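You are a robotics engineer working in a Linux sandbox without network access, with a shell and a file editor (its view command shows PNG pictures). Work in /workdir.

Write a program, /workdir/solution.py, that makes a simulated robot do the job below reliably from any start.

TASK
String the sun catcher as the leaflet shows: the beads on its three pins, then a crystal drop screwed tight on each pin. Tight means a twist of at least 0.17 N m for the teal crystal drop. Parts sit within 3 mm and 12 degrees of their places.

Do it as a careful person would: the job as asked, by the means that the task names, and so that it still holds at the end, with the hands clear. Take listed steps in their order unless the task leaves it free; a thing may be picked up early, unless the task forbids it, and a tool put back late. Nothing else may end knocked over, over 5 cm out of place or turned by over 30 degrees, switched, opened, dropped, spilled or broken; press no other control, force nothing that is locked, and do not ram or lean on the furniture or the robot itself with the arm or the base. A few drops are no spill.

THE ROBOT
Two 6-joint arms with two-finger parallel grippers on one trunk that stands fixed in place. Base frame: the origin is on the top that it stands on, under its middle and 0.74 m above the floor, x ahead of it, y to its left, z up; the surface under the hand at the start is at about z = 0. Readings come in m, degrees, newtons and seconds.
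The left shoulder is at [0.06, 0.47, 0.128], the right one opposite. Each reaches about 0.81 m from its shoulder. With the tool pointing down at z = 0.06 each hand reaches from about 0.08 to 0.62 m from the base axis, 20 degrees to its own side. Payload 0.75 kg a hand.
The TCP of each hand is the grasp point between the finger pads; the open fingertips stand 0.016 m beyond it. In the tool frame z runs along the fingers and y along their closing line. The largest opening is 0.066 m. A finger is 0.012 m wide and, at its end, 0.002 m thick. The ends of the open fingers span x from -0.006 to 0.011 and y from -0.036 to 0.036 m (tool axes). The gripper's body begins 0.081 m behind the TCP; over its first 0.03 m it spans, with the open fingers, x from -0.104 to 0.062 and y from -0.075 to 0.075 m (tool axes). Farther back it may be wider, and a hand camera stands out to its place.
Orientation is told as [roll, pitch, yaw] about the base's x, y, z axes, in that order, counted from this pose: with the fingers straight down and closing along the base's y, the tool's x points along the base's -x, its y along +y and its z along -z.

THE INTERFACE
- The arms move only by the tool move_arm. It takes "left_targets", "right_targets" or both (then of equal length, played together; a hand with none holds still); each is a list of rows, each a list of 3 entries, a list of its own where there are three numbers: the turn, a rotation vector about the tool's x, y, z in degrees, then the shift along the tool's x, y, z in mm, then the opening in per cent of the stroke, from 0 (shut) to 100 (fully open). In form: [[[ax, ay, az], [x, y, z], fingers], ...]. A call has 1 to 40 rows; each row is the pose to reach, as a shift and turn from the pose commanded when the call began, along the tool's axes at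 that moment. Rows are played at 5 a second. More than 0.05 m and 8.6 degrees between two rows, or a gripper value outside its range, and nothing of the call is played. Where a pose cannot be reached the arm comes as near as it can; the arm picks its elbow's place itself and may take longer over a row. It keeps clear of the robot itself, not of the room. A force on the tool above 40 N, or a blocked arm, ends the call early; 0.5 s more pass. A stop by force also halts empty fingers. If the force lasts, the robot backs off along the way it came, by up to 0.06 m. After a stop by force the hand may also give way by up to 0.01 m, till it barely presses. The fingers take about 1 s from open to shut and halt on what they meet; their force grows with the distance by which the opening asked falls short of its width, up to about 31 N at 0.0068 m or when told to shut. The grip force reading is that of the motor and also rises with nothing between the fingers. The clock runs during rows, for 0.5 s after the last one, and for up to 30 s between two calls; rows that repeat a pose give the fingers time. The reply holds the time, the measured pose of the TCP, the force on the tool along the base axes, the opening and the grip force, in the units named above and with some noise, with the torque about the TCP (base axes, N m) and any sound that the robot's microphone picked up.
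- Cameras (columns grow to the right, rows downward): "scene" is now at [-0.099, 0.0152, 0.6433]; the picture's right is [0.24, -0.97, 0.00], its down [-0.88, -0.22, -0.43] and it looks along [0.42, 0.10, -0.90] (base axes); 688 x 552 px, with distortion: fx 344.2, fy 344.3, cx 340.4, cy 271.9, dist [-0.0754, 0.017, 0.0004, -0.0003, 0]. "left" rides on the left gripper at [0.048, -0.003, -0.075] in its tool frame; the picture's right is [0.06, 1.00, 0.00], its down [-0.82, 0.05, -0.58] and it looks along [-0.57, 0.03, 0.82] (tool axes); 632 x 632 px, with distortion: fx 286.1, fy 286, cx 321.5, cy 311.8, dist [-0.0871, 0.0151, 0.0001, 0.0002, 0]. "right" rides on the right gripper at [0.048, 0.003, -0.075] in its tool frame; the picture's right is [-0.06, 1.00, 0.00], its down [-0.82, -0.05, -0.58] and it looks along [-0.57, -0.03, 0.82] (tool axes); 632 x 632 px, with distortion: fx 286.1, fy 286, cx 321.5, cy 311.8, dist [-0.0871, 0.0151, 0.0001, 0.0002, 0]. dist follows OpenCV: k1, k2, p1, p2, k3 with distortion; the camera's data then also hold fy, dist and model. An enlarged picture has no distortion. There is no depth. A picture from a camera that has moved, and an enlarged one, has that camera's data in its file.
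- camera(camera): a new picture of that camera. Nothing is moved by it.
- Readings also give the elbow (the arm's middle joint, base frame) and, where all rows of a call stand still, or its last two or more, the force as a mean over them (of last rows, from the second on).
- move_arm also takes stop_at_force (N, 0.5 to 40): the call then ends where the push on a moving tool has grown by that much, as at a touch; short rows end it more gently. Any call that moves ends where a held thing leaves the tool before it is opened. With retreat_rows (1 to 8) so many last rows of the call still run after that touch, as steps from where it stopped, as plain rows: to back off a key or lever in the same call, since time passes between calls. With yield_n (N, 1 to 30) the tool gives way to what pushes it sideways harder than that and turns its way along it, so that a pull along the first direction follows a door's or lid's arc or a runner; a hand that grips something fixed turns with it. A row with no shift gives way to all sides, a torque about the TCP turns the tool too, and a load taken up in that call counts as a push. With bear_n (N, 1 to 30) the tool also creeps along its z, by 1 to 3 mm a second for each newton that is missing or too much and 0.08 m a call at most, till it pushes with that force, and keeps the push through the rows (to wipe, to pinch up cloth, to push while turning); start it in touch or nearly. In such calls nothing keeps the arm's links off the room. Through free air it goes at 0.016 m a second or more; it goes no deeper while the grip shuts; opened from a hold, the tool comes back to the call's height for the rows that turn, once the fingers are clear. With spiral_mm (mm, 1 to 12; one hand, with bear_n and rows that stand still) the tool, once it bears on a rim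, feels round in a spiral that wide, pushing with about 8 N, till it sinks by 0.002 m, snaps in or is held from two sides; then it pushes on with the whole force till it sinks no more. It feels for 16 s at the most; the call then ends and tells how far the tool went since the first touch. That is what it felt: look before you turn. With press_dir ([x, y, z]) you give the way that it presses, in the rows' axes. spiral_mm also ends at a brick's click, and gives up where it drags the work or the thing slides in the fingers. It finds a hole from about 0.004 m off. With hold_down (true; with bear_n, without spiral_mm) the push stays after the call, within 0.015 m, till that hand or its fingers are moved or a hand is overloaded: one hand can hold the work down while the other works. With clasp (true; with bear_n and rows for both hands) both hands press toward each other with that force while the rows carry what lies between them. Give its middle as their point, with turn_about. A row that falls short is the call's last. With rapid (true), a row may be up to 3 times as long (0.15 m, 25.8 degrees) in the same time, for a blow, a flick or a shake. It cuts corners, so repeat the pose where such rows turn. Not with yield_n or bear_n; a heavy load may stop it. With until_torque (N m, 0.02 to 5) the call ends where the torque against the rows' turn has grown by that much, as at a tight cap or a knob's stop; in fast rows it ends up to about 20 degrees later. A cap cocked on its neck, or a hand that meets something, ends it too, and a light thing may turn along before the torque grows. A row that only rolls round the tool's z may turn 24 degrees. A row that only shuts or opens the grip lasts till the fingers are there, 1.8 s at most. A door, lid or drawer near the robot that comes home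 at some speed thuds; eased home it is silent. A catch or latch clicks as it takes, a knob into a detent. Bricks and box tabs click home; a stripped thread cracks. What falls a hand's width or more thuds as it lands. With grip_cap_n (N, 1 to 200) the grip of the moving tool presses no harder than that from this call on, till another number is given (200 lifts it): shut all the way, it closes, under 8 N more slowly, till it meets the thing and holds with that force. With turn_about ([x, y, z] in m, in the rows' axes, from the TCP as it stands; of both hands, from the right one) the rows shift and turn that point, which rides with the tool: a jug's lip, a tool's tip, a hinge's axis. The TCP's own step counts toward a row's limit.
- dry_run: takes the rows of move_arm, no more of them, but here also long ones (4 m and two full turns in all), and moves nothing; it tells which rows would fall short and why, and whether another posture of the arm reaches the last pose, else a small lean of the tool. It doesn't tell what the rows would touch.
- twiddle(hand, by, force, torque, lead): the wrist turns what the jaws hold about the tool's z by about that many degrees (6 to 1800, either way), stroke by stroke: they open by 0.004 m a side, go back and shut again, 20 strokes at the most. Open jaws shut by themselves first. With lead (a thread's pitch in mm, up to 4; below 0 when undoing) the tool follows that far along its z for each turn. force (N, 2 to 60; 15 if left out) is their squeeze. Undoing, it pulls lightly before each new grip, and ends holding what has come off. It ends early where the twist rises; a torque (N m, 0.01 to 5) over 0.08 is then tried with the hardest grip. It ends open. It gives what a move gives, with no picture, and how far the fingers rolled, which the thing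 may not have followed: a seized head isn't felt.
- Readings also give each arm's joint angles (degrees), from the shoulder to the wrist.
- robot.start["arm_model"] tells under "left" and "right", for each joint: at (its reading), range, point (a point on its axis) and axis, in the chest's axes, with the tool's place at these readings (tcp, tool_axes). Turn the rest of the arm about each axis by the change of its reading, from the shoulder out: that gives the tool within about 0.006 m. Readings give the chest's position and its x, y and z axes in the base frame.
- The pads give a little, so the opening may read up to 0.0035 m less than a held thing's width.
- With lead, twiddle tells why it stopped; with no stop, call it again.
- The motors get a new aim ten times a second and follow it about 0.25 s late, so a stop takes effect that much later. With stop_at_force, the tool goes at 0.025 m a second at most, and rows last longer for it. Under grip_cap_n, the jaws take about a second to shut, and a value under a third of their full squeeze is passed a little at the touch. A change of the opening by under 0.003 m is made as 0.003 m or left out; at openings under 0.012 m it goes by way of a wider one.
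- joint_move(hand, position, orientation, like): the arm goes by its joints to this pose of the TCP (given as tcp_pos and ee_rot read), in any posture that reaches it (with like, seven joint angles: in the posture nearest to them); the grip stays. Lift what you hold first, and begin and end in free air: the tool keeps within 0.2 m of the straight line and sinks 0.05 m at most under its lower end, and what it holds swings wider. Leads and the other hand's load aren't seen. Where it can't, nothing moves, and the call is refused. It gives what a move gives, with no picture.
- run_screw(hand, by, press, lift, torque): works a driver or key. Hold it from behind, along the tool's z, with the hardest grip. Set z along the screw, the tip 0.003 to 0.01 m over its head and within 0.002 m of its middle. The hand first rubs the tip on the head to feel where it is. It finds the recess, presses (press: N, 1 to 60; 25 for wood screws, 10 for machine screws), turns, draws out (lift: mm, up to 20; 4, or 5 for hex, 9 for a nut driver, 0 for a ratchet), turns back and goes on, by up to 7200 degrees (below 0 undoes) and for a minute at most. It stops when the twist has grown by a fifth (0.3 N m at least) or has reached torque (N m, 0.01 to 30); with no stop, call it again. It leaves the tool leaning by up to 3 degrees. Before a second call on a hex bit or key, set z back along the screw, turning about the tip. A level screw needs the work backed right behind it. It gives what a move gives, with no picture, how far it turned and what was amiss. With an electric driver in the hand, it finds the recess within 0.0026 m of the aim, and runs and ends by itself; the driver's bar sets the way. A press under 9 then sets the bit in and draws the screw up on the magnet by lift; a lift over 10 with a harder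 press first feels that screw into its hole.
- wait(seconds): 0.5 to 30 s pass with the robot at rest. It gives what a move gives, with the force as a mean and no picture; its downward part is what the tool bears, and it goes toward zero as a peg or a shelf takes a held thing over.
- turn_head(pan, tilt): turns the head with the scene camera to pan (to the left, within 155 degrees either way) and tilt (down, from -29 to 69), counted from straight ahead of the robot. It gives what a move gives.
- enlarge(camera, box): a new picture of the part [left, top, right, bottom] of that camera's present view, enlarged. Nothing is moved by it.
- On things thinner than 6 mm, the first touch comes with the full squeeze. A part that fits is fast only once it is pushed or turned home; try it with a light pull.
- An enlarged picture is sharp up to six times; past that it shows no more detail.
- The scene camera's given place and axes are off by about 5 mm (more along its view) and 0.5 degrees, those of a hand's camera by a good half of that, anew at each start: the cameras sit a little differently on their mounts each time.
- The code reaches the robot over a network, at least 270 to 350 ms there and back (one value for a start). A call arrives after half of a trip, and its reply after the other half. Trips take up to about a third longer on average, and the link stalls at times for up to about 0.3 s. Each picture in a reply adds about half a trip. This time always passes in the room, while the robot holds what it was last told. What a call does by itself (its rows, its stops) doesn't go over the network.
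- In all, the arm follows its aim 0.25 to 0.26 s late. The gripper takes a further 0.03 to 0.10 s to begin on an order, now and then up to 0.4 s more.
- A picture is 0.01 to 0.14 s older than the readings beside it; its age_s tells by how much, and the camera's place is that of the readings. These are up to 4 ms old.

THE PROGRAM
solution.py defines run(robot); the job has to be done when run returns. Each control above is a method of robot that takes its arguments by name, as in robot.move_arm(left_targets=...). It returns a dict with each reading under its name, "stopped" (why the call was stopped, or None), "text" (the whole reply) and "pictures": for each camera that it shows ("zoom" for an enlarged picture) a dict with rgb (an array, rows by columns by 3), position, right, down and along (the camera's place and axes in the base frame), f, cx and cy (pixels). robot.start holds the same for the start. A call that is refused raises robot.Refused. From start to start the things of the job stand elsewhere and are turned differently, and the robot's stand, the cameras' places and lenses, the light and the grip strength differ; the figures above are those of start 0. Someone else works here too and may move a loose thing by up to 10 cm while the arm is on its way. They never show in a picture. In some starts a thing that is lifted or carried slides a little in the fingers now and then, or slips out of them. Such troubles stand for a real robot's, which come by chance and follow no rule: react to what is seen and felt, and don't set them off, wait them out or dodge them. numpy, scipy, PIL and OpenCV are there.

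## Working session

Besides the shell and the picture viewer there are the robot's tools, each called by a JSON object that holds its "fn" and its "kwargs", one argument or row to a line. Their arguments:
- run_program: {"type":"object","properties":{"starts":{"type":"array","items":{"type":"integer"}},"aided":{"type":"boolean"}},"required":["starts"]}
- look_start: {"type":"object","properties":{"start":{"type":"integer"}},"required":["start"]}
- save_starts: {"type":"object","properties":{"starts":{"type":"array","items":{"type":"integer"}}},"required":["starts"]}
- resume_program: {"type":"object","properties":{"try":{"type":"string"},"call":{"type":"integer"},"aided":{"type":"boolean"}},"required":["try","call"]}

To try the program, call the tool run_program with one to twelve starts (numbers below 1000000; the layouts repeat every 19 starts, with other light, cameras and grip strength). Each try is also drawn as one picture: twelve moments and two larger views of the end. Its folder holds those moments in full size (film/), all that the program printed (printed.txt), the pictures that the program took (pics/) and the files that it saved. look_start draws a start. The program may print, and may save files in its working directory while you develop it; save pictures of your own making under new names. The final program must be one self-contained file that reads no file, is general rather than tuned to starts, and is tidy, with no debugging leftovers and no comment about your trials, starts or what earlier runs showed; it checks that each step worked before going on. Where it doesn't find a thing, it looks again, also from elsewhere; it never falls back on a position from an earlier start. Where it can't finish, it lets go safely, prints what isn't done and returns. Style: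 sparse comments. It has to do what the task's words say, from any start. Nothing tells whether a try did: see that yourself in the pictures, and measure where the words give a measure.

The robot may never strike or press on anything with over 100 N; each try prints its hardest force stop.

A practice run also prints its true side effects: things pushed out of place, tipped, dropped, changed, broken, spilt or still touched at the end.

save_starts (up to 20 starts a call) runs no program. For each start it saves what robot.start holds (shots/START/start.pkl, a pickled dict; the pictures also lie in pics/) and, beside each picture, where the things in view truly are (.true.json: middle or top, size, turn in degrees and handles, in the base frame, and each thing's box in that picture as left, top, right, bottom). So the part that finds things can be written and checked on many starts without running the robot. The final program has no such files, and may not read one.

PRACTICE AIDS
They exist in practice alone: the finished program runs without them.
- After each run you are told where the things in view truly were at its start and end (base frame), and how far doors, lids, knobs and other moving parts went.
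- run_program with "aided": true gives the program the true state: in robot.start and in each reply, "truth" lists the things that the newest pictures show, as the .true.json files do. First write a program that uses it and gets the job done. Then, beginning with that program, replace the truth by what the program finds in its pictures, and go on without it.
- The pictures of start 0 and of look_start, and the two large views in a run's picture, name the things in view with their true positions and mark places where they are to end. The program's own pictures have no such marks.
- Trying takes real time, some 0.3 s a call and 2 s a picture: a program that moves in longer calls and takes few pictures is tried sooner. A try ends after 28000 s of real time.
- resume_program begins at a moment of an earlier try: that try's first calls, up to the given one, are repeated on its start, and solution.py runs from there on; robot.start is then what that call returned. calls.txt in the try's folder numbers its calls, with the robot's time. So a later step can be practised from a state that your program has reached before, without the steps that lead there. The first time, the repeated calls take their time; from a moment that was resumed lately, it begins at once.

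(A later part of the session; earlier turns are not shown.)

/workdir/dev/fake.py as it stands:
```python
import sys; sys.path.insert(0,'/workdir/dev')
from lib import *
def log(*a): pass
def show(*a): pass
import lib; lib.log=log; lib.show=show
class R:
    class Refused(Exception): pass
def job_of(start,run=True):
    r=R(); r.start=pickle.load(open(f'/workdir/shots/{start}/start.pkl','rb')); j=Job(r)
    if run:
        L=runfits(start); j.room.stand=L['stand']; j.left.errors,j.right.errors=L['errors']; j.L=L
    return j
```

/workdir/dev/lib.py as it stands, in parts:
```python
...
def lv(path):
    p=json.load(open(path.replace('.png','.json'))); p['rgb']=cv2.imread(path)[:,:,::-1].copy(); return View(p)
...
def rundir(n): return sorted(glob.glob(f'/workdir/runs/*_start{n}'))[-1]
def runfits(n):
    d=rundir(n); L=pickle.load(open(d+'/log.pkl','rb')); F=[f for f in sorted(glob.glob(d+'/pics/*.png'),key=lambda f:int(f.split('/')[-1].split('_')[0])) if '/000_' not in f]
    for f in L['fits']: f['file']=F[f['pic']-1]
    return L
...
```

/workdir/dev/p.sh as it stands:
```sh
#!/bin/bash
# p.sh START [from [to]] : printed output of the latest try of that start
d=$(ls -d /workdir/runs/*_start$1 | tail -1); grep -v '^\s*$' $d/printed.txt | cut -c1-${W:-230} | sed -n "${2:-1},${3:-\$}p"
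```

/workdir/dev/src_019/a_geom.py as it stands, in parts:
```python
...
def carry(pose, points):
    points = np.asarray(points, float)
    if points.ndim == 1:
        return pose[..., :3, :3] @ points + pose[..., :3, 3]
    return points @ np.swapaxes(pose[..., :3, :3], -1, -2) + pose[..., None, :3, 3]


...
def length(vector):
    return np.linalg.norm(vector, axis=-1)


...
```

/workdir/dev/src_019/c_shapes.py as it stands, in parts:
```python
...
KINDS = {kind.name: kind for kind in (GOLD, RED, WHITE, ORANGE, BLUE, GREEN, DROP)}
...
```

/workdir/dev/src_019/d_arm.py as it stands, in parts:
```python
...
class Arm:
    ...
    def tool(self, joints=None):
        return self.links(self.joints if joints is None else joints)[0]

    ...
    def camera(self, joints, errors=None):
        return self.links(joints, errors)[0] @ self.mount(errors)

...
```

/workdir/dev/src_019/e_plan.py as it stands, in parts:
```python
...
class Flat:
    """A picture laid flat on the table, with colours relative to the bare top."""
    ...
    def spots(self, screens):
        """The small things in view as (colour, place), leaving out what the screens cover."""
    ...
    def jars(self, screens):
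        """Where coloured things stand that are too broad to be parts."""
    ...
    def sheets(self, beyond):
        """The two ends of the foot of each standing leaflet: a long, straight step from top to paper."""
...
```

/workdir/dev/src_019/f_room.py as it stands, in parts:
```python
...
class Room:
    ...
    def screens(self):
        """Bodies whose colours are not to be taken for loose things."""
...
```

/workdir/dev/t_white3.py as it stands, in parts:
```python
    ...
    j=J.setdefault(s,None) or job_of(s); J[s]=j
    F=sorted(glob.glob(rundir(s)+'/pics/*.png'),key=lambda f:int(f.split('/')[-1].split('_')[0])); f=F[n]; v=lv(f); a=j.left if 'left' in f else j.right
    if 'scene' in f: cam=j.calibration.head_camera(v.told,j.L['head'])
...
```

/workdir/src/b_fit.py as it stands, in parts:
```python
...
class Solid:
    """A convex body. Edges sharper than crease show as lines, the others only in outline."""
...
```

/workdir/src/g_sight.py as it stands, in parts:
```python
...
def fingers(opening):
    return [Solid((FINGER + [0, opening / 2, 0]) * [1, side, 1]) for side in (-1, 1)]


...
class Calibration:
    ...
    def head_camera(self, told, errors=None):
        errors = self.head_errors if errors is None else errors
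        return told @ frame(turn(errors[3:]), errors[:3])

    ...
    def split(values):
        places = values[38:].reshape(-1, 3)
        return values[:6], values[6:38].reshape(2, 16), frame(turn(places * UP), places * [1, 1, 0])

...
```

```bash
cd /workdir && cat > dev/t_ph.py <<'E'
import sys; sys.path.insert(0,'/workdir/dev')
from fake import *
import os
for s in (19,24):
    j=job_of(s%19,False); L=runfits(s); j.room.stand=L['stand']; j.calibration.head_errors=L['head']; d=rundir(s)
    P=sorted(glob.glob(d+'/pics/*.png'),key=lambda f:int(f.split('/')[-1].split('_')[0]))
    if s==24:
        for name in ('041_scene.png','152_scene.png'):
            v=lv(d+'/pics/'+name); fl=Flat(v,j.calibration.head_camera(v.told)); j.room.feet=fl.sheets(j.room.stand[0,3]+50); print(name,[f[:,:2].round().tolist() for f in j.room.feet],fl.jars(j.room.screens()))
    for f in L['fits']:
        if (s==19 and f['n'] in(168,169) or s==24 and f['n']<60) and f['tag'] in KINDS:
            prev=P[P.index(f['file'])-1]
            if 'zoom' in prev or 'scene' in prev: continue
            arm=j.left if 'left' in prev else j.right; k=0 if arm is j.left else 1; arm.errors=f['errors'][k]; arm.width=f['widths'][k]; arm.joints=f['joints']
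            v=lv(prev); cam=arm.camera(f['joints']); hand=[Solid(carry(arm.tool(),x.points)) for x in fingers(arm.width)]; c=(cam@f['pose'])[:3,3]
            print(s,f['n'],f['tag'],c.round(),os.path.basename(prev),[(n,p[:2].round().tolist()) for n,p in Flat(v,cam).spots(j.room.screens()+hand) if length(p-c)<75])
E
python3 dev/t_ph.py
```

```text
19 169 teal [276. -74.  16.] 894_right.png [('teal', [276.0, -51.0]), ('black', [280.0, -81.0])]
041_scene.png [[[485.0, -706.0], [485.0, -276.0]], [[468.0, 7.0], [519.0, 430.0]]] [array([660.65, 569.55,   8.  ])]
152_scene.png [[[482.0, -704.0], [482.0, -276.0]], [[468.0, 7.0], [519.0, 430.0]]] [array([663.25, 565.66,   8.  ])]
24 10 gold [233. 270.   6.] 047_left.png [('orange', [293.0, 296.0]), ('orange', [235.0, 272.0]), ('green', [209.0, 200.0]), ('blue', [204.0, 318.0])]
24 17 red [364. 115.   9.] 082_left.png [('red', [365.0, 115.0])]
24 24 white [ 69. 107.   5.] 118_left.png [('white', [70.0, 108.0])]
24 32 orange [302. 392.  11.] 157_left.png [('orange', [305.0, 392.0]), ('green', [273.0, 442.0]), ('green', [266.0, 343.0])]
24 39 white [197.  70.   6.] 194_left.png [('purple', [239.0, 35.0]), ('white', [197.0, 70.0])]
24 46 blue [205. 316.  10.] 228_left.png [('green', [266.0, 345.0]), ('blue', [205.0, 316.0])]
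24 53 green [264. 344.   8.] 258_left.png [('teal', [314.0, 294.0]), ('green', [266.0, 344.0])]
```

```bash
cd /workdir && for s in 7 10; do W=200 dev/p.sh $s | grep -E "^ top|BITES|THR" | tail -34 | awk '/^ top/{t=$0; next} {print $1,$2,$3,$NF,"| before:",t}' | cut -c1-90; done; python3 -c "
import cv2,numpy as np,glob
ims=[]
for s in (7,10):
    F=sorted(glob.glob(f'runs/019_start{s}/film/*.png')); ims+=[cv2.resize(cv2.imread(f)[110:210,250:390],(420,300),interpolation=cv2.INTER_CUBIC) for f in (F[2],F[-1])]
cv2.imwrite('view/a.png',np.vstack([np.hstack(ims[:2]),np.hstack(ims[2:])]))"
```

```text
THR 0.15 stop 60.0]\n | before:  top [-0.9  0.7 -1. ] 29.89
THR 0.18 stop 60.0]\n | before:  top [-0.8  0.8 -1.1] 29.92
THR 0.21 stop 60.0]\ns | before:  top [-0.7  0.8 -1. ] 30.25
THR 0.24 stop 60.0]\n | before:  top [-0.9  0.9 -0.9] 30.54
THR 0.27 stop 60.0]\n | before:  top [-0.7  0.6 -1. ] 30.23
THR 0.31 no 0.39 | before:  top [-0.9  0.6 -1. ] 31.26
THR 0.36 no 0.39 | before:  top [-0.8  0.8 -1.1] 29.83
BITES 0 0 0.425 | before:  top [-0.8  0.7 -1. ] 29.8
BITES 3 0 0.238 | before:  top [ 0.9  0.7 -1. ] 28.78
BITES 11 0 0.212 | before:  top [ 1.   0.7 -1.1] 28.74
BITES 13 0 0.220 | before:  top [ 0.8  0.4 -0.9] 28.77
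BITES 7 3 0.265 | before:  top [ 1.2  0.7 -1.1] 28.7
BITES 7 -1 0.297 | before:  top [ 1.   0.5 -1. ] 28.75
BITES 7 0 0.278 | before:  top [ 1.2  0.7 -1. ] 28.72
BITES 0 3 0.440 | before:  top [ 1.2  0.6 -1.1] 28.58
BITES -4 3 0.220 | before:  top [ 1.8  0.5 -1.1] 28.27
THR 0.15 stop 60.1]\ns | before:  top [ 0.8 -0.1  0.8] 34.04
THR 0.18 stop 60.1]\n | before:  top [ 0.7 -0.2  0.7] 34.51
THR 0.21 stop 60.1]\n | before:  top [ 0.7 -0.1  0.5] 34.82
THR 0.24 stop 60.1]\n | before:  top [ 0.7 -0.2  0.6] 34.5
THR 0.27 stop 60.1]\n | before:  top [ 1.  -0.2  0.6] 34.36
THR 0.31 stop 60.1]\n | before:  top [ 0.9 -0.4  0.6] 34.04
THR 0.36 no 0.39 | before:  top [ 0.6 -0.2  0.7] 34.07
BITES 0 0 0.463 | before:  top [ 0.7 -0.3  0.7] 34.08
BITES 3 0 0.238 | before:  top [ 1.3 -0.1  0.8] 33.84
BITES 11 0 0.217 | before:  top [ 0.9 -0.3  0.8] 33.8
BITES 13 0 0.215 | before:  top [ 1.2 -0.2  0.9] 33.81
BITES 7 3 0.258 | before:  top [ 1.1 -0.3  0.7] 33.79
BITES 7 -1 0.252 | before:  top [ 1.1 -0.1  0.7] 33.8
BITES 7 0 0.285 | before:  top [ 1.1 -0.2  0.8] 33.74
BITES 0 3 0.482 | before:  top [ 1.4 -0.1  0.6] 33.7
BITES -4 3 0.230 | before:  top [ 3.6 -0.5  0.7] 32.15
```

View /workdir/view/a.png

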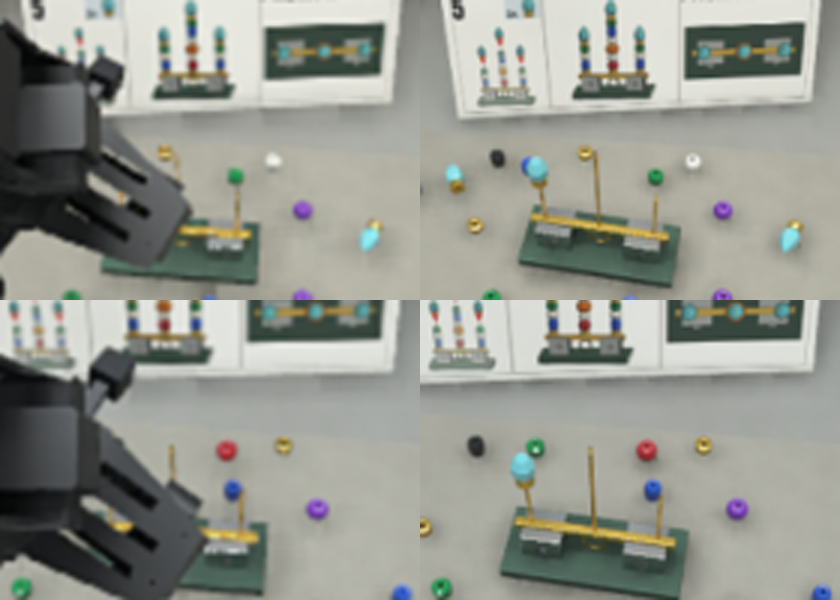

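```bash
cd /workdir && wc -l src/*.py && cat dev/build.sh && cat src/h_job.py
```

```text
  102 src/a_geom.py
  239 src/b_fit.py
   56 src/c_shapes.py
  259 src/d_arm.py
  125 src/e_plan.py
  170 src/f_room.py
  151 src/g_sight.py
  230 src/h_job.py
  491 src/i_job.py
 1823 total
#!/bin/bash
# build.sh [experiment.py] : debug build;  build.sh final : clean build
cd /workdir
if [ "$1" = final ]; then cat src/*.py | grep -v '#D$' > solution.py; else (cat src/*.py; [ -n "$1" ] && cat "$1"; cat dev/debug.py) > solution.py; fi
python3 -m py_compile solution.py; wc -l solution.py

# ---------------------------------------------------------------- getting about and looking

def grid(*axes):
    return [axis.ravel() for axis in np.meshgrid(*axes)]


def tilt_of(pose):
    return angle(pose[:3, 2], UP)


class Bench:
    """Both arms at the table: moves them clear of things and keeps the map of it."""

    def __init__(self, robot):
        self.robot, self.room = robot, Room()
        self.left, self.right = self.arms = Arm(robot, "left"), Arm(robot, "right")
        self.calibration = Calibration(self.arms, self.room)
        self.head_lens = View(robot.start["pictures"]["scene"])
        self.parked, self.calibrated, self.searches = set(), set(), 0

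    def follow(self, arm, goal):
        for path in find_ways(arm, goal, self.room.balls()):
            if arm.reaches(path, arm.opening):
                return arm.play(path)
        raise Trouble(f"the {arm.side} arm has no clear way")

    def park(self, arm):
        if arm not in self.parked:
            self.follow(arm, arm.solve(frame(DOWNWARD, [250, 480 * arm.sign, 230]))[0])
            self.parked.add(arm)

    def make_room(self, arm):
        self.park(self.right if arm is self.left else self.left)

    def travel(self, arm, goal):
        self.make_room(arm)
        self.parked.discard(arm)
        self.follow(arm, goal)

    def rate(self, arm, poses, opening, balls, load=None):
        """Joint angles for the poses, and a cost that is infinite where one is out of reach or not clear."""
        joints, found = arm.solve(poses)
        cost, opening = np.full(len(poses), np.inf), np.broadcast_to(opening, len(poses))
        for some in np.array_split(np.flatnonzero(found), found.sum() // 200 + 1):
            if len(some):
                spare = clearance(arm, joints[some], opening[some, None], balls, load)
                cost[some] = np.where(spare > 0, (np.maximum(12 - spare, 0) / 6) ** 2, np.inf)
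        folded = np.maximum(joints[:, 2] + joints[:, 4] / 3 - 160 * DEG, 0) / (2 * DEG)
        return joints, cost + folded + np.maximum(np.abs(joints[:, 5]) - 150 * DEG, 0) / (10 * DEG)

    def survey(self):
        """Maps the table from the head's camera."""
        for arm in self.arms:
            self.park(arm)
        view = take_picture(self.robot, "scene", self.head_lens)
        if not self.find_stand(view) and self.room.stand is None:
            raise Trouble("the stand is not in sight")
        flat = Flat(view, self.calibration.head_camera(view.told))
        self.room.feet = flat.sheets(self.room.stand[0, 3] + 50)
        screens = self.room.screens()
        self.room.jars = flat.jars(screens)
        hidden = [thing for thing in self.room.things if not thing.misses and flat.covered(thing.place, screens, 6)]
        seen = self.room.recognise(flat.spots(screens))
        self.room.things = seen + [thing for thing in hidden if thing not in seen]
        log("map", self.room.stand[:2, 3], " ".join(f"{t.name}:{t.place[0]:.0f},{t.place[1]:.0f}" for t in self.room.things))  #D

    def find_stand(self, overview):
        camera = self.calibration.head_camera(overview.told)
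        for place in Flat(overview, camera).plates() + ([] if self.room.stand is None else [self.room.stand]):
            guess = inverse(camera) @ place
            view = take_picture(self.robot, "scene", self.head_lens, carry(guess, 60 * UP), 110)
            guess = inverse(self.calibration.head_camera(view.told)) @ place
            fit = fit_stand(view, self.room, guess, 10, 1.5 * DEG, level=bool(self.calibrated))
            show("head", view, fit, STAND, guess)  #D
            if fit:
                self.calibration.note_head(view, fit)
                return True
        return False

    def spots_near(self, arm, place, radius):
        """The things that the hand's camera shows on the table round a place."""
        view = arm.look()
        hand = [Solid(carry(arm.tool(), finger.points)) for finger in fingers(arm.width)]
        spots = Flat(view, arm.camera(view.joints)).spots(self.room.screens() + hand)
        return [spot for spot in spots if length(spot[1] - place) < radius]

    def search(self, kind):
        """Looks over the table with the hands' cameras, from other sides each time, until such a part is seen."""
        self.searches += 1
        yaw, lean = grid(np.arange(12) * 30 * DEG, np.array([-20, 0]) * DEG)
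        rotations = pointing_down(yaw, lean)
        offsets = [(100, 100), (-100, 120), (60, 320), (100, -130), (-110, -120), (40, -300)]
        for offset in np.roll(offsets, 1 - self.searches, axis=0):
            arm, target = self.left if offset[1] > 0 else self.right, self.room.stand[:3, 3] + [*offset, 0]
            poses = frame(rotations, target - rotations @ carry(arm.mount(), 310 * UP))
            joints, cost = self.rate(arm, poses, arm.opening, self.room.balls() + [0, 0, 0, 15])
            cost += np.cos(yaw + 2.1 * self.searches) + lean
            if cost.min() == np.inf:
                continue
            self.calibrate(arm)
            try:
                self.travel(arm, joints[cost.argmin()])
            except Trouble:
                continue
            self.room.add(self.spots_near(arm, target, 210))
            log("search", offset, [(t.place[:2], t.misses) for t in self.room.loose(kind)])  #D
            if self.room.loose(kind):
                return

    def sight_stand(self, arm, shift, tilt, rise=np.inf):
        """The stand's pose as the arm sees it now, or None; the look also goes into the calibration."""
        view = arm.look(carry(inverse(arm.camera(arm.joints)) @ self.room.stand, 70 * UP), 90 + 2 * shift)
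        guess, covers = inverse(arm.camera(view.joints)) @ self.room.stand, finger_covers(arm)
        if arm.kind:
            covers += [(solid, inverse(arm.mount()) @ arm.held, 1) for solid in arm.kind.solids]
        fit = fit_stand(view, self.room, guess, shift, tilt, covers)
        show("stand", view, fit, STAND, guess)  #D
        if not fit or abs(gap(fit.pose, guess)[:3] @ guess[:3, 2]) > rise:
            return None
        self.calibration.stands[arm].append(self.calibration.sighting(view.joints, fit.pose, fit.doubt()))
        self.calibration.update()
        camera, leeway = arm.camera(view.joints), np.diag(np.repeat([0.9, 0.3 * DEG], 3) ** 2)
        expected = inverse(camera) @ self.room.stand
        return camera @ nudged(expected, leeway @ np.linalg.solve(leeway + fit.doubt(), gap(fit.pose, expected)))

    def glimpse_stand(self, arm):
        """A rough first calibration from the outline of the stand's plate."""
        view = arm.look()
        camera = arm.camera(view.joints)
        plates = [pose for pose in Flat(view, camera).plates() if length((pose - self.room.stand)[:3, 3]) < 110]
        if plates:
            pose = inverse(camera) @ plates[0]
            doubt = block_diag(spread(40, 4, pose[:3, 3]), spread(1.5 * DEG, 20 * DEG, pose[:3, 2]))
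            self.calibration.stands[arm] = [self.calibration.sighting(view.joints, pose, doubt)]
            self.calibration.update()
        return bool(plates)

    def calibrate(self, arm):
        """Looks at the fingertips, and at the stand from postures as unlike as may be."""
        if arm in self.calibrated:
            return
        yaw, lean, cant, away = grid(np.arange(12) * 30 * DEG, np.array([-20, 0, 25]) * DEG,
                                     np.array([-25, 0, 25]) * DEG, [185, 260])
        rotations = pointing_down(yaw, lean, cant)
        poses = frame(rotations, carry(self.room.stand, 50 * UP) - rotations[:, :, 2] * away[:, None])
        joints, cost = self.rate(arm, poses, arm.opening, self.room.balls() + [0, 0, 0, 12])
        plainness = away / 100 + np.abs(lean) + np.abs(cant) + np.abs(joints[:, 5]) / 5
        joints = joints[cost < 1][np.argsort(plainness[cost < 1])]
        visited, seen = [], 0
        while seen < (6 if arm is self.left else 4) and len(visited) < min(12, len(joints)):
            apart = [length((joints - other) * [1, 1, 1, 1, 1, 0.4]) for other in visited]
            visited.append(joints[np.min(apart, axis=0).argmax() if apart else 0])
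            try:
                self.travel(arm, visited[-1])
            except Trouble:
                continue
            if self.calibration.seats[arm] is None:
                self.calibration.seats[arm] = fit_fingers(arm.look(carry(inverse(arm.mount()), FINGERTIP), 42), arm)
            if seen or self.glimpse_stand(arm):
                seen += self.sight_stand(arm, *((6, 2 * DEG) if seen < 3 else (3, 0.8 * DEG))) is not None
                if seen == 1:
                    del self.calibration.stands[arm][:-1]
        log("cal", arm.side, seen, len(visited), arm.errors[:10] / DEG, arm.errors[10:13], arm.errors[13:] / DEG, self.room.stand[:2, 3], "t", arm.time)  #D
        if seen < 3 or self.calibration.seats[arm] is None:
            raise Trouble(f"the {arm.side} hand's camera does not make out the stand")
        self.calibrated.add(arm)

    def inspect(self, arm, thing):
        """Finds a thing again under the hand and measures how it lies. False if it is not there."""
        kind, spots = KINDS[thing.name], self.spots_near(arm, thing.place, 70)
        camera = arm.camera(arm.joints)
        alike = sorted((place for name, place in spots if name == thing.name), key=lambda p: length(p - thing.place))
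        place = alike[0] if alike and length(alike[0] - thing.place) < 25 else thing.place
        self.room.add([spot for spot in spots if length(spot[1] - place) > 22])
        view = arm.look(carry(inverse(camera), place), kind.bulk + 7)

        def fitted(rotations, tilt):
            heights = np.array([kind.resting(rotation) for rotation in rotations])
            centres = place + np.outer(heights - place[2], camera[:3, 3] - place) / (camera[2, 3] - place[2])
            return fit_part(view, kind, inverse(camera) @ frame(rotations, centres), 7, tilt, finger_covers(arm))

        fit = fitted(np.array(spun(kind, np.eye(4) if thing.pose is None else thing.pose))[:, :3, :3], 3 * DEG)
        if not convincing(fit, kind) or kind is DROP and thing.pose is None:
            fit = better(fit, fitted(tumbled(kind), 12 * DEG))
        show(kind.name, view, fit, kind.solids, inverse(camera) @ frame(None, place))  #D
        pose = camera @ fit.pose
        height = kind.resting(pose[:3, :3])
        stranger = not self.room.is_near(thing) and fit.rim_share < 0.5
        if fit.share < 0.55 or abs(pose[2, 3] - height) > 9 or stranger:
            return False
        self.calibration.heights[arm].append((view.joints, fit.pose, height))
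        self.calibration.update()
        thing.pose = arm.camera(view.joints) @ fit.pose
        thing.place = thing.pose[:3, 3]
        log(" at", thing.place, "dz", pose[2, 3] - height, "tilt", tilt_of(thing.pose) / DEG)  #D
        return True

    def sight_held(self, arm):
        """Measures anew how the part sits in the fingers."""
        kind, guess = arm.kind, inverse(arm.mount()) @ arm.held
        if not arm.holds():
            raise Trouble(f"the {kind.name} part is not in the hand")
        view = arm.look(guess[:3, 3], kind.bulk + 5)
        fit = fit_part(view, kind, spun(kind, guess), 4, 6 * DEG, finger_covers(arm))
        if not convincing(fit, kind):
            turns = np.vstack([np.outer(np.arange(-6, 7), [0, 1, 0]), np.outer([-3, -2, -1, 1, 2, 3], arm.rested)])
            rolled = frame(turn(turns * 12 * DEG) @ arm.held[:3, :3], arm.held[:3, 3])
            fit = better(fit, fit_part(view, kind, inverse(arm.mount()) @ rolled, 8, 10 * DEG, finger_covers(arm)))
        show(kind.name, view, fit, kind.solids, guess)  #D
        if fit.share < 0.45:
            raise Trouble(f"the {kind.name} part is not made out in the hand")
        arm.held = arm.mount() @ fit.pose
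        if kind is not DROP and arm.held[2, 2] > 0:
            arm.held = arm.held @ frame(DOWNWARD)
        log(" held", arm.held[:3, 3], np.degrees(arm.held[:2, 2]), "width", arm.width)  #D

    def sight_top(self, pin, expected=None):
        """The pose of the top part on the pin, or None if it is not seen about where it belongs."""
        arm, kind = self.left, self.room.strung[pin][-1]
        expected = self.room.top(pin) if expected is None else expected
        view = arm.look(carry(inverse(arm.camera(arm.joints)), expected[:3, 3]), kind.bulk + 5)
        guess = inverse(arm.camera(view.joints)) @ expected
        fit = fit_part(view, kind, spun(kind, guess), 4, 4 * DEG, finger_covers(arm))
        show("top " + kind.name, view, fit, kind.solids, guess)  #D
        off, ray = gap(fit.pose, guess)[:3], unit(guess[:3, 3])
        log(" top", (arm.camera(view.joints) @ fit.pose)[:3, 3] - self.room.top(pin)[:3, 3], np.degrees(turn_of((arm.camera(view.joints) @ fit.pose)[:3, :3])[2]) % 45)  #D
        if fit.share > 0.5 and length(np.cross(off, ray)) < (7 if kind is DROP else 2.5) and abs(off @ ray) < 7:
            return arm.camera(view.joints) @ fit.pose
        return None
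```

```bash
cd /workdir && cat src/i_job.py
```

```text
# ---------------------------------------------------------------- the job

HOVER = 36.0
STEEPEST = 49 * DEG
WOUND = 155 * DEG
# A drop runs freely down its thread for at least this far, and must bear before the second.
FREE_RUN, LONGEST_RUN = 5.2 * 360 * DEG, 10 * 360 * DEG
# Twists in N m beyond the idle wrist's: first felt, tight with a margin for the reading, aimed at.
FELT, TIGHT, FIRM = 0.1, 0.2, 0.27


def grip_choices(kind, pose):
    """Tool orientations for gripping a part that lies at pose, with the opening and a cost for each."""
    leans = np.array([-46, -42, -34, -22, -10, 0, 10, 17, 24, 34, 44, 48]) * DEG
    if min(tilt_of(pose), np.pi - tilt_of(pose)) < 12 * DEG:
        yaw, lean = grid(np.arange(24) * 15 * DEG, leans)
        skew = 0 * yaw
    else:
        # Where the fingers cannot get square across a lying part, they take it askew or by its ends.
        side, skew, lean = grid([0, np.pi], np.array([0, 90, -15, 15, -30, 30, -42, 42]) * DEG, leans)
        yaw = np.arctan2(pose[1, 2], pose[0, 2]) + side + skew
    endwise = skew > 60 * DEG
    cost = np.abs(lean) / (10 * DEG) + np.where(endwise, 16, np.abs(skew) / DEG)
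    return pointing_down(yaw, lean), np.where(endwise, 2 * kind.half, kind.width) + 16, cost


def grip_poses(kind, pose, rotations):
    """Tool poses with the part's middle between the fingertips, and which of them stay off the table."""
    upright_drop = kind is DROP and tilt_of(pose) < 15 * DEG
    ahead, least = (0, 7) if upright_drop else (2, 10.5)
    lowest = kind.resting(pose[:3, :3]) + (rotations[:, 2] @ (FINGER[:2] - [ahead, 0, 0]).T).min(1)
    depth = np.maximum(least, (2 - lowest) / -rotations[:, 2, 2])
    grip = np.c_[np.full_like(depth, ahead), 0 * depth, depth]
    return frame(rotations, pose[:3, 3] - (rotations @ grip[..., None])[..., 0]), depth < 14.5


def levelled(up, yaws):
    """Tool orientations that bring this direction of the tool upright."""
    return turn(np.outer(yaws, UP)) @ swing(DOWNWARD @ up, UP) @ DOWNWARD


def stops_left(arm, kind, axis):
    """How often a part must be put down again if its axis lies like this in the tool's frame."""
    if kind is not DROP:
        axis = axis * np.where(axis[..., 2:] > 0, -1, 1)
    slant = np.arccos(np.clip(-axis[..., 2], -1, 1))
    usable = slant < 5 * DEG if kind is DROP else (slant < 26 * DEG) & (axis[..., 0] < 0.2)
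    return np.where(usable & (arm.side == "left"), 0, np.where(slant < STEEPEST, 1, 2))


def sits_well(arm):
    centred = arm.kind is not DROP or length(arm.held[:2, 3]) < 2
    return centred and stops_left(arm, arm.kind, arm.held[:3, 2]) == 0


class Job(Bench):
    STOP_COST = 12

    def __init__(self, robot):
        super().__init__(robot)
        self.head_poses = cycle([(5, 60), (20, 66), (-10, 55)])
        # Whether the last bead was seen to go on its pin.
        self.threaded = False
        # How far each drop was turned, what the wrist bore while drops ran down, the finished pins.
        self.turned, self.twists, self.tight = [0, 0, 0], [], set()

    # -- picking up and putting down

    def grasps(self, arm, thing, pose):
        """Ways to grip a part that lies at pose: the tool's poses, postures to look from, openings and costs."""
        kind, balls = KINDS[thing.name], self.room.balls(thing)
        rotations, openings, cost = grip_choices(kind, pose)
        poses, clear = grip_poses(kind, pose, rotations)
        cost += self.rate(arm, poses, openings, balls)[1]
        looks, more = self.rate(arm, backed(poses, HOVER), openings, balls)
        cost += more / 2 + np.abs(looks[:, 5] - arm.joints[5]) / (120 * DEG) + 3 * (arm is self.right)
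        cost += self.STOP_COST * stops_left(arm, kind, pose[:3, 2] @ rotations)
        for tried in thing.tried:
            cost += 6 * (np.abs(looks - tried).max(1) < 20 * DEG)
        return poses, looks, openings, np.where(clear, cost, np.inf)

    def best_grasp(self, thing):
        pose = frame(None, [*thing.place[:2], KINDS[thing.name].half]) if thing.pose is None else thing.pose
        options = []
        for arm in self.arms:
            options += [(arm, *option) for option in zip(*self.grasps(arm, thing, pose)) if option[-1] < np.inf]
            if any(option[-1] < self.STOP_COST for option in options):
                break
        for arm, pose, look, opening, cost in sorted(options, key=lambda option: option[-1])[:100]:
            self.make_room(arm)
            if arm.admits([look, arm.solve(pose, look)[0]], opening):
                log("plan", thing.name, thing.place, arm.side, cost, opening, look / DEG, "t", arm.time)  #D
                return arm, pose, look, opening
        thing.misses += 1
        raise Trouble(f"neither hand can get at a {thing.name} part")

    def pick(self, thing):
        """Takes the thing up and returns the arm that holds it."""
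        kind, looker = KINDS[thing.name], None
        for looks in range(6):
            arm, pose, look, opening = self.best_grasp(thing)
            off = gap(arm.tool(look), arm.tool())
            if looker is arm and (looks > 2 or length(off[:3]) < 12 and length(off[3:]) < 25 * DEG):
                break
            if arm not in self.calibrated:
                self.calibrate(arm)
                continue
            arm.opening = opening
            thing.tried.append(look)
            self.travel(arm, look)
            if not self.inspect(arm, thing):
                thing.misses += 1
                raise Trouble(f"a {kind.name} part is not where it was seen")
            thing.tried.pop()
            looker = arm
        else:
            raise Trouble(f"no grip on a {kind.name} part suits")
        thing.tried.append(look)
        arm.opening, point = opening, carry(inverse(pose), thing.place)
        if length(off[3:]) > 25 * DEG:
            self.travel(arm, look)
        arm.go(backed(pose, 14))
        arm.settle(backed(pose, 12), point, 1.5, 3, 3)
        arm.go(backed(pose, 3))
        ok = arm.settle(pose, point, 0.7 if kind is DROP else 1.2, 0.9, 5)
        held = inverse(arm.tool()) @ thing.pose
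        log(" take", ok, held[:3, 3], "t", arm.time)  #D
        held[1, 3] = 0
        arm.grip(0)
        self.room.things.remove(thing)
        arm.kind, arm.held, arm.rested = kind, held, arm.tool()[2, :3]
        arm.go(backed(pose, HOVER))
        self.sight_held(arm)
        return arm

    def put_down(self, arm):
        """Puts the held part on a free spot where the left hand can take it well, upright if may be."""
        kind, balls, opening = arm.kind, self.room.balls(), max(arm.width, arm.kind.width) + 16
        upright = angle(arm.held[:3, 2], -UP) < STEEPEST + 4 * DEG
        x, y = grid(np.arange(100, 420, 30.0), np.arange(-60, 360, 30.0))
        spots = np.c_[x, y, 0 * x + 10]
        room = (length(spots[:, None] - balls[:, :3]) - balls[:, 3]).min(1)
        detour = length(spots - arm.tool()[:3, 3]) / 150 + np.maximum(length(spots - self.left.shoulder) - 450, 0) / 60
        spot_cost = np.where(room > 28, detour + np.maximum(60 - room, 0) / 10, np.inf)
        spot, yaw = grid(np.argsort(spot_cost)[:70], np.arange(12) * 30 * DEG)

        def placed(spots, yaws):
            axis = arm.held[:3, 2]
            rotations = levelled(axis if upright else unit(arm.rested - axis * (axis @ arm.rested)), yaws)
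            height = kind.resting(rotations[0] @ arm.held[:3, :3])
            return frame(rotations, spots * [1, 1, 0] + height * UP - rotations @ arm.held[:3, 3])

        poses = placed(spots[spot], yaw)
        cost = spot_cost[spot] + self.rate(arm, poses, opening, balls)[1]
        hovers, more = self.rate(arm, backed(poses, HOVER), opening, balls)
        cost += more + np.abs(hovers - arm.joints).sum(1) / (200 * DEG)
        for best in np.argsort(cost)[:min(80, np.isfinite(cost).sum())]:
            thing = Thing(kind.name, spots[spot[best]], poses[best] @ arm.held)
            if self.grasps(self.left, thing, thing.pose)[-1].min() < (3 if upright else self.STOP_COST + 6.5):
                break
        else:
            raise Trouble(f"there is no place to put the {kind.name} part")
        log("put", kind.name, upright, thing.place, cost[best], hovers[best] / DEG)  #D
        self.travel(arm, hovers[best])
        with suppress(Trouble):
            self.sight_held(arm)
        pose = placed(thing.place[None], yaw[best:best + 1])[0]
        if not arm.holds() or length(gap(pose, poses[best])[3:]) > 10 * DEG:
            raise Trouble(f"the {kind.name} part has shifted in the fingers")
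        arm.go(backed(pose, 6))
        arm.settle(shifted(pose, 4 * UP), arm.held[:3, 3], 3, 1.5, 3)
        arm.go(shifted(pose, -1.5 * UP), 2, free=False)
        thing.pose = arm.tool() @ arm.held
        thing.place = thing.pose[:3, 3]
        log(" down", thing.place, arm.tool()[:3, 3] - pose[:3, 3], tilt_of(thing.pose) / DEG, arm.force)  #D
        # Barely open at first, so that a part that would roll comes to rest between the fingers.
        self.let_go(arm, arm.width + 5)
        self.room.things.append(thing)
        arm.grip(opening)
        arm.go(backed(pose, HOVER))
        return thing

    def let_go(self, arm, opening):
        arm.kind = arm.held = None
        arm.grip(opening)

    def choose(self, kind):
        if not self.room.loose(kind):
            self.search(kind)
        things = self.room.loose(kind) or self.room.loose(kind, near=False)
        if not things:
            raise Trouble(f"no {kind.name} part is in sight")
        middle = (self.room.stand[:3, 3] + self.left.shoulder) / 2
        return min(things, key=lambda thing: length(thing.place - middle) + 100 * (thing.misses + len(thing.tried)))

    def fetch(self, kind):
        """Gets a part into the left hand in a grip that suits the pins."""
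        thing = self.choose(kind)
        for _ in range(5):
            arm = self.pick(thing)
            if sits_well(arm):
                return
            thing = self.put_down(arm)
        raise Trouble(f"the {kind.name} part does not come to sit well in the hand")

    # -- at the pins

    def mouth(self):
        """The held part's lower opening, in the tool's frame."""
        return carry(self.left.held, -self.left.kind.half * UP)

    def over(self, tip, yaws, height):
        rotations = levelled(self.left.held[:3, 2], np.atleast_1d(yaws))
        poses = frame(rotations, tip + height * UP - rotations @ self.mouth())
        return poses if np.ndim(yaws) else poses[0]

    def approach(self, pin):
        """Carries the part over the pin, turned so that the camera sees the stand, and returns that yaw."""
        arm, tip = self.left, carry(self.room.stand, TIPS[pin])
        yaws, balls = np.arange(-18, 18) * 10 * DEG, self.room.balls(pin=pin)
        joints, cost = self.rate(arm, self.over(tip, yaws, 18), arm.width, balls)
        cost += self.rate(arm, self.over(tip, yaws, -22), arm.kind.width + 12, balls)[1]
        cost += np.abs(yaws - (55 if pin == 1 else -55) * DEG) / (30 * DEG)
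        log("approach", pin, yaws[cost.argmin()] / DEG, cost.min(), "t", arm.time)  #D
        if cost.min() == np.inf:
            raise Trouble("the pin is out of reach")
        self.travel(arm, joints[cost.argmin()])
        return yaws[cost.argmin()]

    def line_up(self, pin, yaw):
        """Brings the part's opening just over the pin's tip, and returns where that tip is."""
        arm = self.left
        self.sight_held(arm)
        for height, rise in ((16, 2), (28, 3), (40, 8)):
            arm.settle(self.over(carry(self.room.stand, TIPS[pin]), yaw, height), self.mouth(), 2, 3, 2)
            stand = self.sight_stand(arm, 2, 0.5 * DEG, rise)
            if stand is not None:
                break
        else:
            raise Trouble("the stand is not made out")
        tip = carry(stand, TIPS[pin])
        log(" tip", tip, tip - carry(self.room.stand, TIPS[pin]))  #D
        arm.go(self.over(tip, yaw, 5))
        self.sight_held(arm)
        outward = (tip - arm.shoulder) * [1, 1, 0]
        drift = 4 * (tip - arm.shoulder)[2] * outward / length(outward) ** 2
        ok = arm.settle(self.over(tip - drift, yaw, 3.2), self.mouth(), 0.45, 1.5)
        log(" settled", ok, carry(arm.tool(), self.mouth()) - tip, "t", arm.time, arm.force)  #D
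        return tip

    def off_tip(self, tip):
        """How far the part's opening is beside the pin, and how far over its tip."""
        off = carry(self.left.tool(), self.mouth()) - tip
        log(" off", off, self.left.force)  #D
        return length(off[:2]), off[2]

    def enter(self, pin, yaw):
        """Lowers the held part onto the pin's tip, and returns where that tip is."""
        arm = self.left
        push, least = (6, 2.2) if arm.kind is DROP else (7, 3.5)
        for _ in range(4):
            tip = self.line_up(pin, yaw)
            if arm.kind is DROP and not sits_well(arm):
                raise Trouble("the drop has shifted in the fingers")
            arm.dip(self.off_tip(tip)[1] + push)
            self.sight_held(arm)
            beside, above = self.off_tip(tip)
            if beside < 3 and above < -least:
                return tip
            arm.lift(16 - above)
        raise Trouble(f"the {arm.kind.name} part does not go on its pin")

    def set_on(self, pin, kind):
        """Fetches a part and sets it on the pin. Returns the tool's pose at the tip, None if the part slipped there."""
        self.fetch(kind)
        yaw = self.approach(pin)
        try:
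            at_tip = self.over(self.enter(pin, yaw), yaw, 0)
        except Trouble:
            if self.left.holds():
                self.withdraw(pin)
                raise
            at_tip = None
        self.room.strung[pin].append(kind)
        return at_tip

    def withdraw(self, pin):
        """Lifts the hand straight up from the pin."""
        arm = self.left
        rise = TIPS[pin, 2] + (62 if DROP in self.room.strung[pin] else 38) - arm.tool()[2, 3]
        if rise > 0:
            arm.lift(rise)

    def release(self, pin):
        self.let_go(self.left, self.room.strung[pin][-1].width + 12)
        self.withdraw(pin)

    def look_round(self, pin):
        """Looks for the top part on the pin from other sides; its pose or None."""
        seat = self.room.top(pin)[:3, 3]
        for yaw in np.array([0, 180, -90]) * DEG:
            rotations = pointing_down(yaw, np.array([20, 10, 0]) * DEG)
            poses = frame(rotations, seat - rotations[:, :, 2] * (TIPS[pin, 2] + 65 - seat[2]))
            joints, cost = self.rate(self.left, poses, self.left.opening, self.room.balls())
            if cost.min() < np.inf:
                self.travel(self.left, joints[cost.argmin()])
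                pose = self.sight_top(pin)
                if pose is not None:
                    return pose
        return None

    def strayed(self, kind):
        """Whether more such parts lie on the table than are still needed."""
        self.survey()
        needed = sum(whole.count(kind) - strung.count(kind) for whole, strung in zip(STRINGS, self.room.strung))
        return len(self.room.loose(kind)) > needed

    def string(self, pin, count):
        """Makes sure that the pin holds the first count beads of its string."""
        strung, kind = self.room.strung[pin], STRINGS[pin][count - 1]
        if len(strung) < count:
            at_tip = self.set_on(pin, kind)
            self.threaded = at_tip is not None
            try:
                if self.threaded:
                    room = TIPS[pin, 2] - self.room.top(pin)[2, 3] + kind.half - 3
                    self.left.go(shifted(at_tip, -min(22 if pin else 50, room) * UP), 6, free=False)
            finally:
                self.release(pin)
            if self.sight_top(pin) is not None:
                return
        if self.look_round(pin) is None and (not self.threaded or self.strayed(kind)):
            strung.pop()
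            raise Trouble(f"the {kind.name} bead is not on its pin")

    # -- the drops

    def grip_drop(self, pin, expected):
        """Centres the open fingers on the drop that sits on the pin, and shuts them."""
        arm, drop = self.left, self.sight_top(pin, expected)
        if drop is None:
            raise Trouble("the drop is not made out on its pin")
        rotation = arm.tool()[:3, :3]
        arm.settle(frame(swing(rotation[:, 2], -UP) @ rotation, drop[:3, 3] + 7 * UP), 7 * UP, 0.6, 1.2)
        arm.kind, arm.held = DROP, inverse(arm.tool()) @ drop
        arm.grip(0)

    def regrip(self, pin):
        arm = self.left
        drop = frame(None, carry(arm.tool(), arm.held[:3, 3]))
        self.let_go(arm, DROP.width + 12)
        arm.roll(arm.joints[5] - WOUND)
        self.grip_drop(pin, drop)

    def return_to_drop(self, pin):
        arm = self.left
        self.let_go(arm, DROP.width + 12)
        drop = self.look_round(pin)
        if drop is None:
            self.room.strung[pin].pop()
            self.turned[pin] = 0
            raise Trouble("the drop is not on its pin")
        poses = frame(pointing_down(np.arange(12) * 30 * DEG), drop[:3, 3] + 7 * UP)
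        joints, cost = self.rate(arm, shifted(poses, 45 * UP), arm.opening, self.room.balls(pin=pin))
        best = (cost - joints[:, 5]).argmin()
        if cost[best] == np.inf:
            raise Trouble("the drop is out of reach")
        self.travel(arm, joints[best])
        arm.settle(shifted(poses[best], 45 * UP), 7 * UP, 1.5, 3, 3)
        arm.go(poses[best])
        return drop

    def run_down(self, pin):
        """Turns the drop down its thread, stroke by stroke, until the wrist feels it bear."""
        arm, step = self.left, 22 * DEG
        while self.turned[pin] < LONGEST_RUN:
            if arm.joints[5] < step - WOUND:
                self.regrip(pin)
            by = np.clip(FREE_RUN - self.turned[pin], step, arm.joints[5] + WOUND)
            self.turned[pin] += by
            try:
                self.twists.append(arm.roll(by, until_torque=FIRM) if by > 2 * step else arm.roll(by))
            except Trouble:
                log(" roll stop", arm.text[-200:])  #D
                return
            print("%.0f:%.2f" % (self.turned[pin] / DEG, self.twists[-1]), end=" ")  #D
            if self.twists[-1] > np.median(self.twists) + FELT:
                return
        raise Trouble("the drop does not come to bear")

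    def tighten(self, pin):
        """Twists the drop in short bites, as slipping fingers would drag the stand. Returns the twist reached."""
        idle, reached = np.median(self.twists or 0), 0
        for _ in range(4):
            self.regrip(pin)
            twists = []
            for _ in range(6):
                twists.append(self.left.roll(5 * DEG) - idle)
                print("%.2f" % twists[-1], end=" ")  #D
                if len(twists) >= 3:
                    reached = max(reached, np.mean(twists[-3:]))
                    if not FELT / 2 < reached < FIRM:
                        return reached
        return reached

    def screw(self, pin):
        """Makes sure that the pin has its drop, and that this is tight."""
        if pin in self.tight:
            return
        if DROP in self.room.strung[pin]:
            drop = self.return_to_drop(pin)
        else:
            drop = None if self.set_on(pin, DROP) is not None else self.room.top(pin)
        try:
            if drop is not None:
                self.let_go(self.left, DROP.width + 12)
                self.grip_drop(pin, drop)
            twist = 0
            while twist < FELT:
                self.run_down(pin)
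                twist = self.tighten(pin)
            log("\nTWIST pin", pin, twist, "idle", np.median(self.twists), "t", self.left.time)  #D
            self.let_go(self.left, DROP.width + 12); self.sight_top(pin)  #D
            if twist < TIGHT:
                raise Trouble(f"the drop took a twist of only {twist:.2f} N m")
            self.tight.add(pin)
        finally:
            self.release(pin)
        self.survey()

    # -- the whole

    def prepare(self):
        pan, tilt = next(self.head_poses)
        self.robot.turn_head(pan=pan, tilt=tilt)
        self.survey()
        self.calibrate(self.left)
        self.room.things = []
        self.survey()

    def empty_hands(self):
        for arm in self.arms:
            if arm.holds():
                self.put_down(arm)
            elif arm.kind or arm.width < arm.opening - 3:
                self.let_go(arm, 36)

    def persist(self, step, *arguments):
        """Does a step; after any trouble it empties the hands, looks again and tries anew."""
        for attempt in range(8):
            try:
                if attempt and self.calibrated:
                    self.empty_hands()
                    self.survey()
                return step(*arguments)
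            except (Trouble, self.robot.Refused) as trouble:
                print(f"Trouble: {trouble}.")
        raise Trouble("the same step failed again and again")

    def stand_back(self):
        for action in (self.empty_hands, lambda: self.park(self.left), lambda: self.park(self.right)):
            try:
                action()
            except (Trouble, self.robot.Refused) as trouble:
                print(f"Trouble: {trouble}.")

    def undone(self):
        lines = []
        for pin, name in enumerate(("middle", "left", "right")):
            missing = [kind.name + " bead" for kind in STRINGS[pin][len(self.room.strung[pin]):]]
            missing += [] if pin in self.tight else ["tight drop"]
            if missing:
                lines.append(f"Not done: the {name} pin lacks its {', '.join(missing)}.")
        return lines


def run(robot):
    job = Job(robot)
    try:
        job.persist(job.prepare)
        for pin, string in enumerate(STRINGS):
            for count in range(1, len(string) + 1):
                job.persist(job.string, pin, count)
        # The middle drop goes on last: it would be in the way of the hand turning over a side pin.
        for pin in (1, 2, 0):
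            job.persist(job.screw, pin)
    except Trouble as trouble:
        print(f"Giving up: {trouble}.")
    job.stand_back()
    print("\n".join(job.undone()) or "The sun catcher is strung and its drops are tight.")
```

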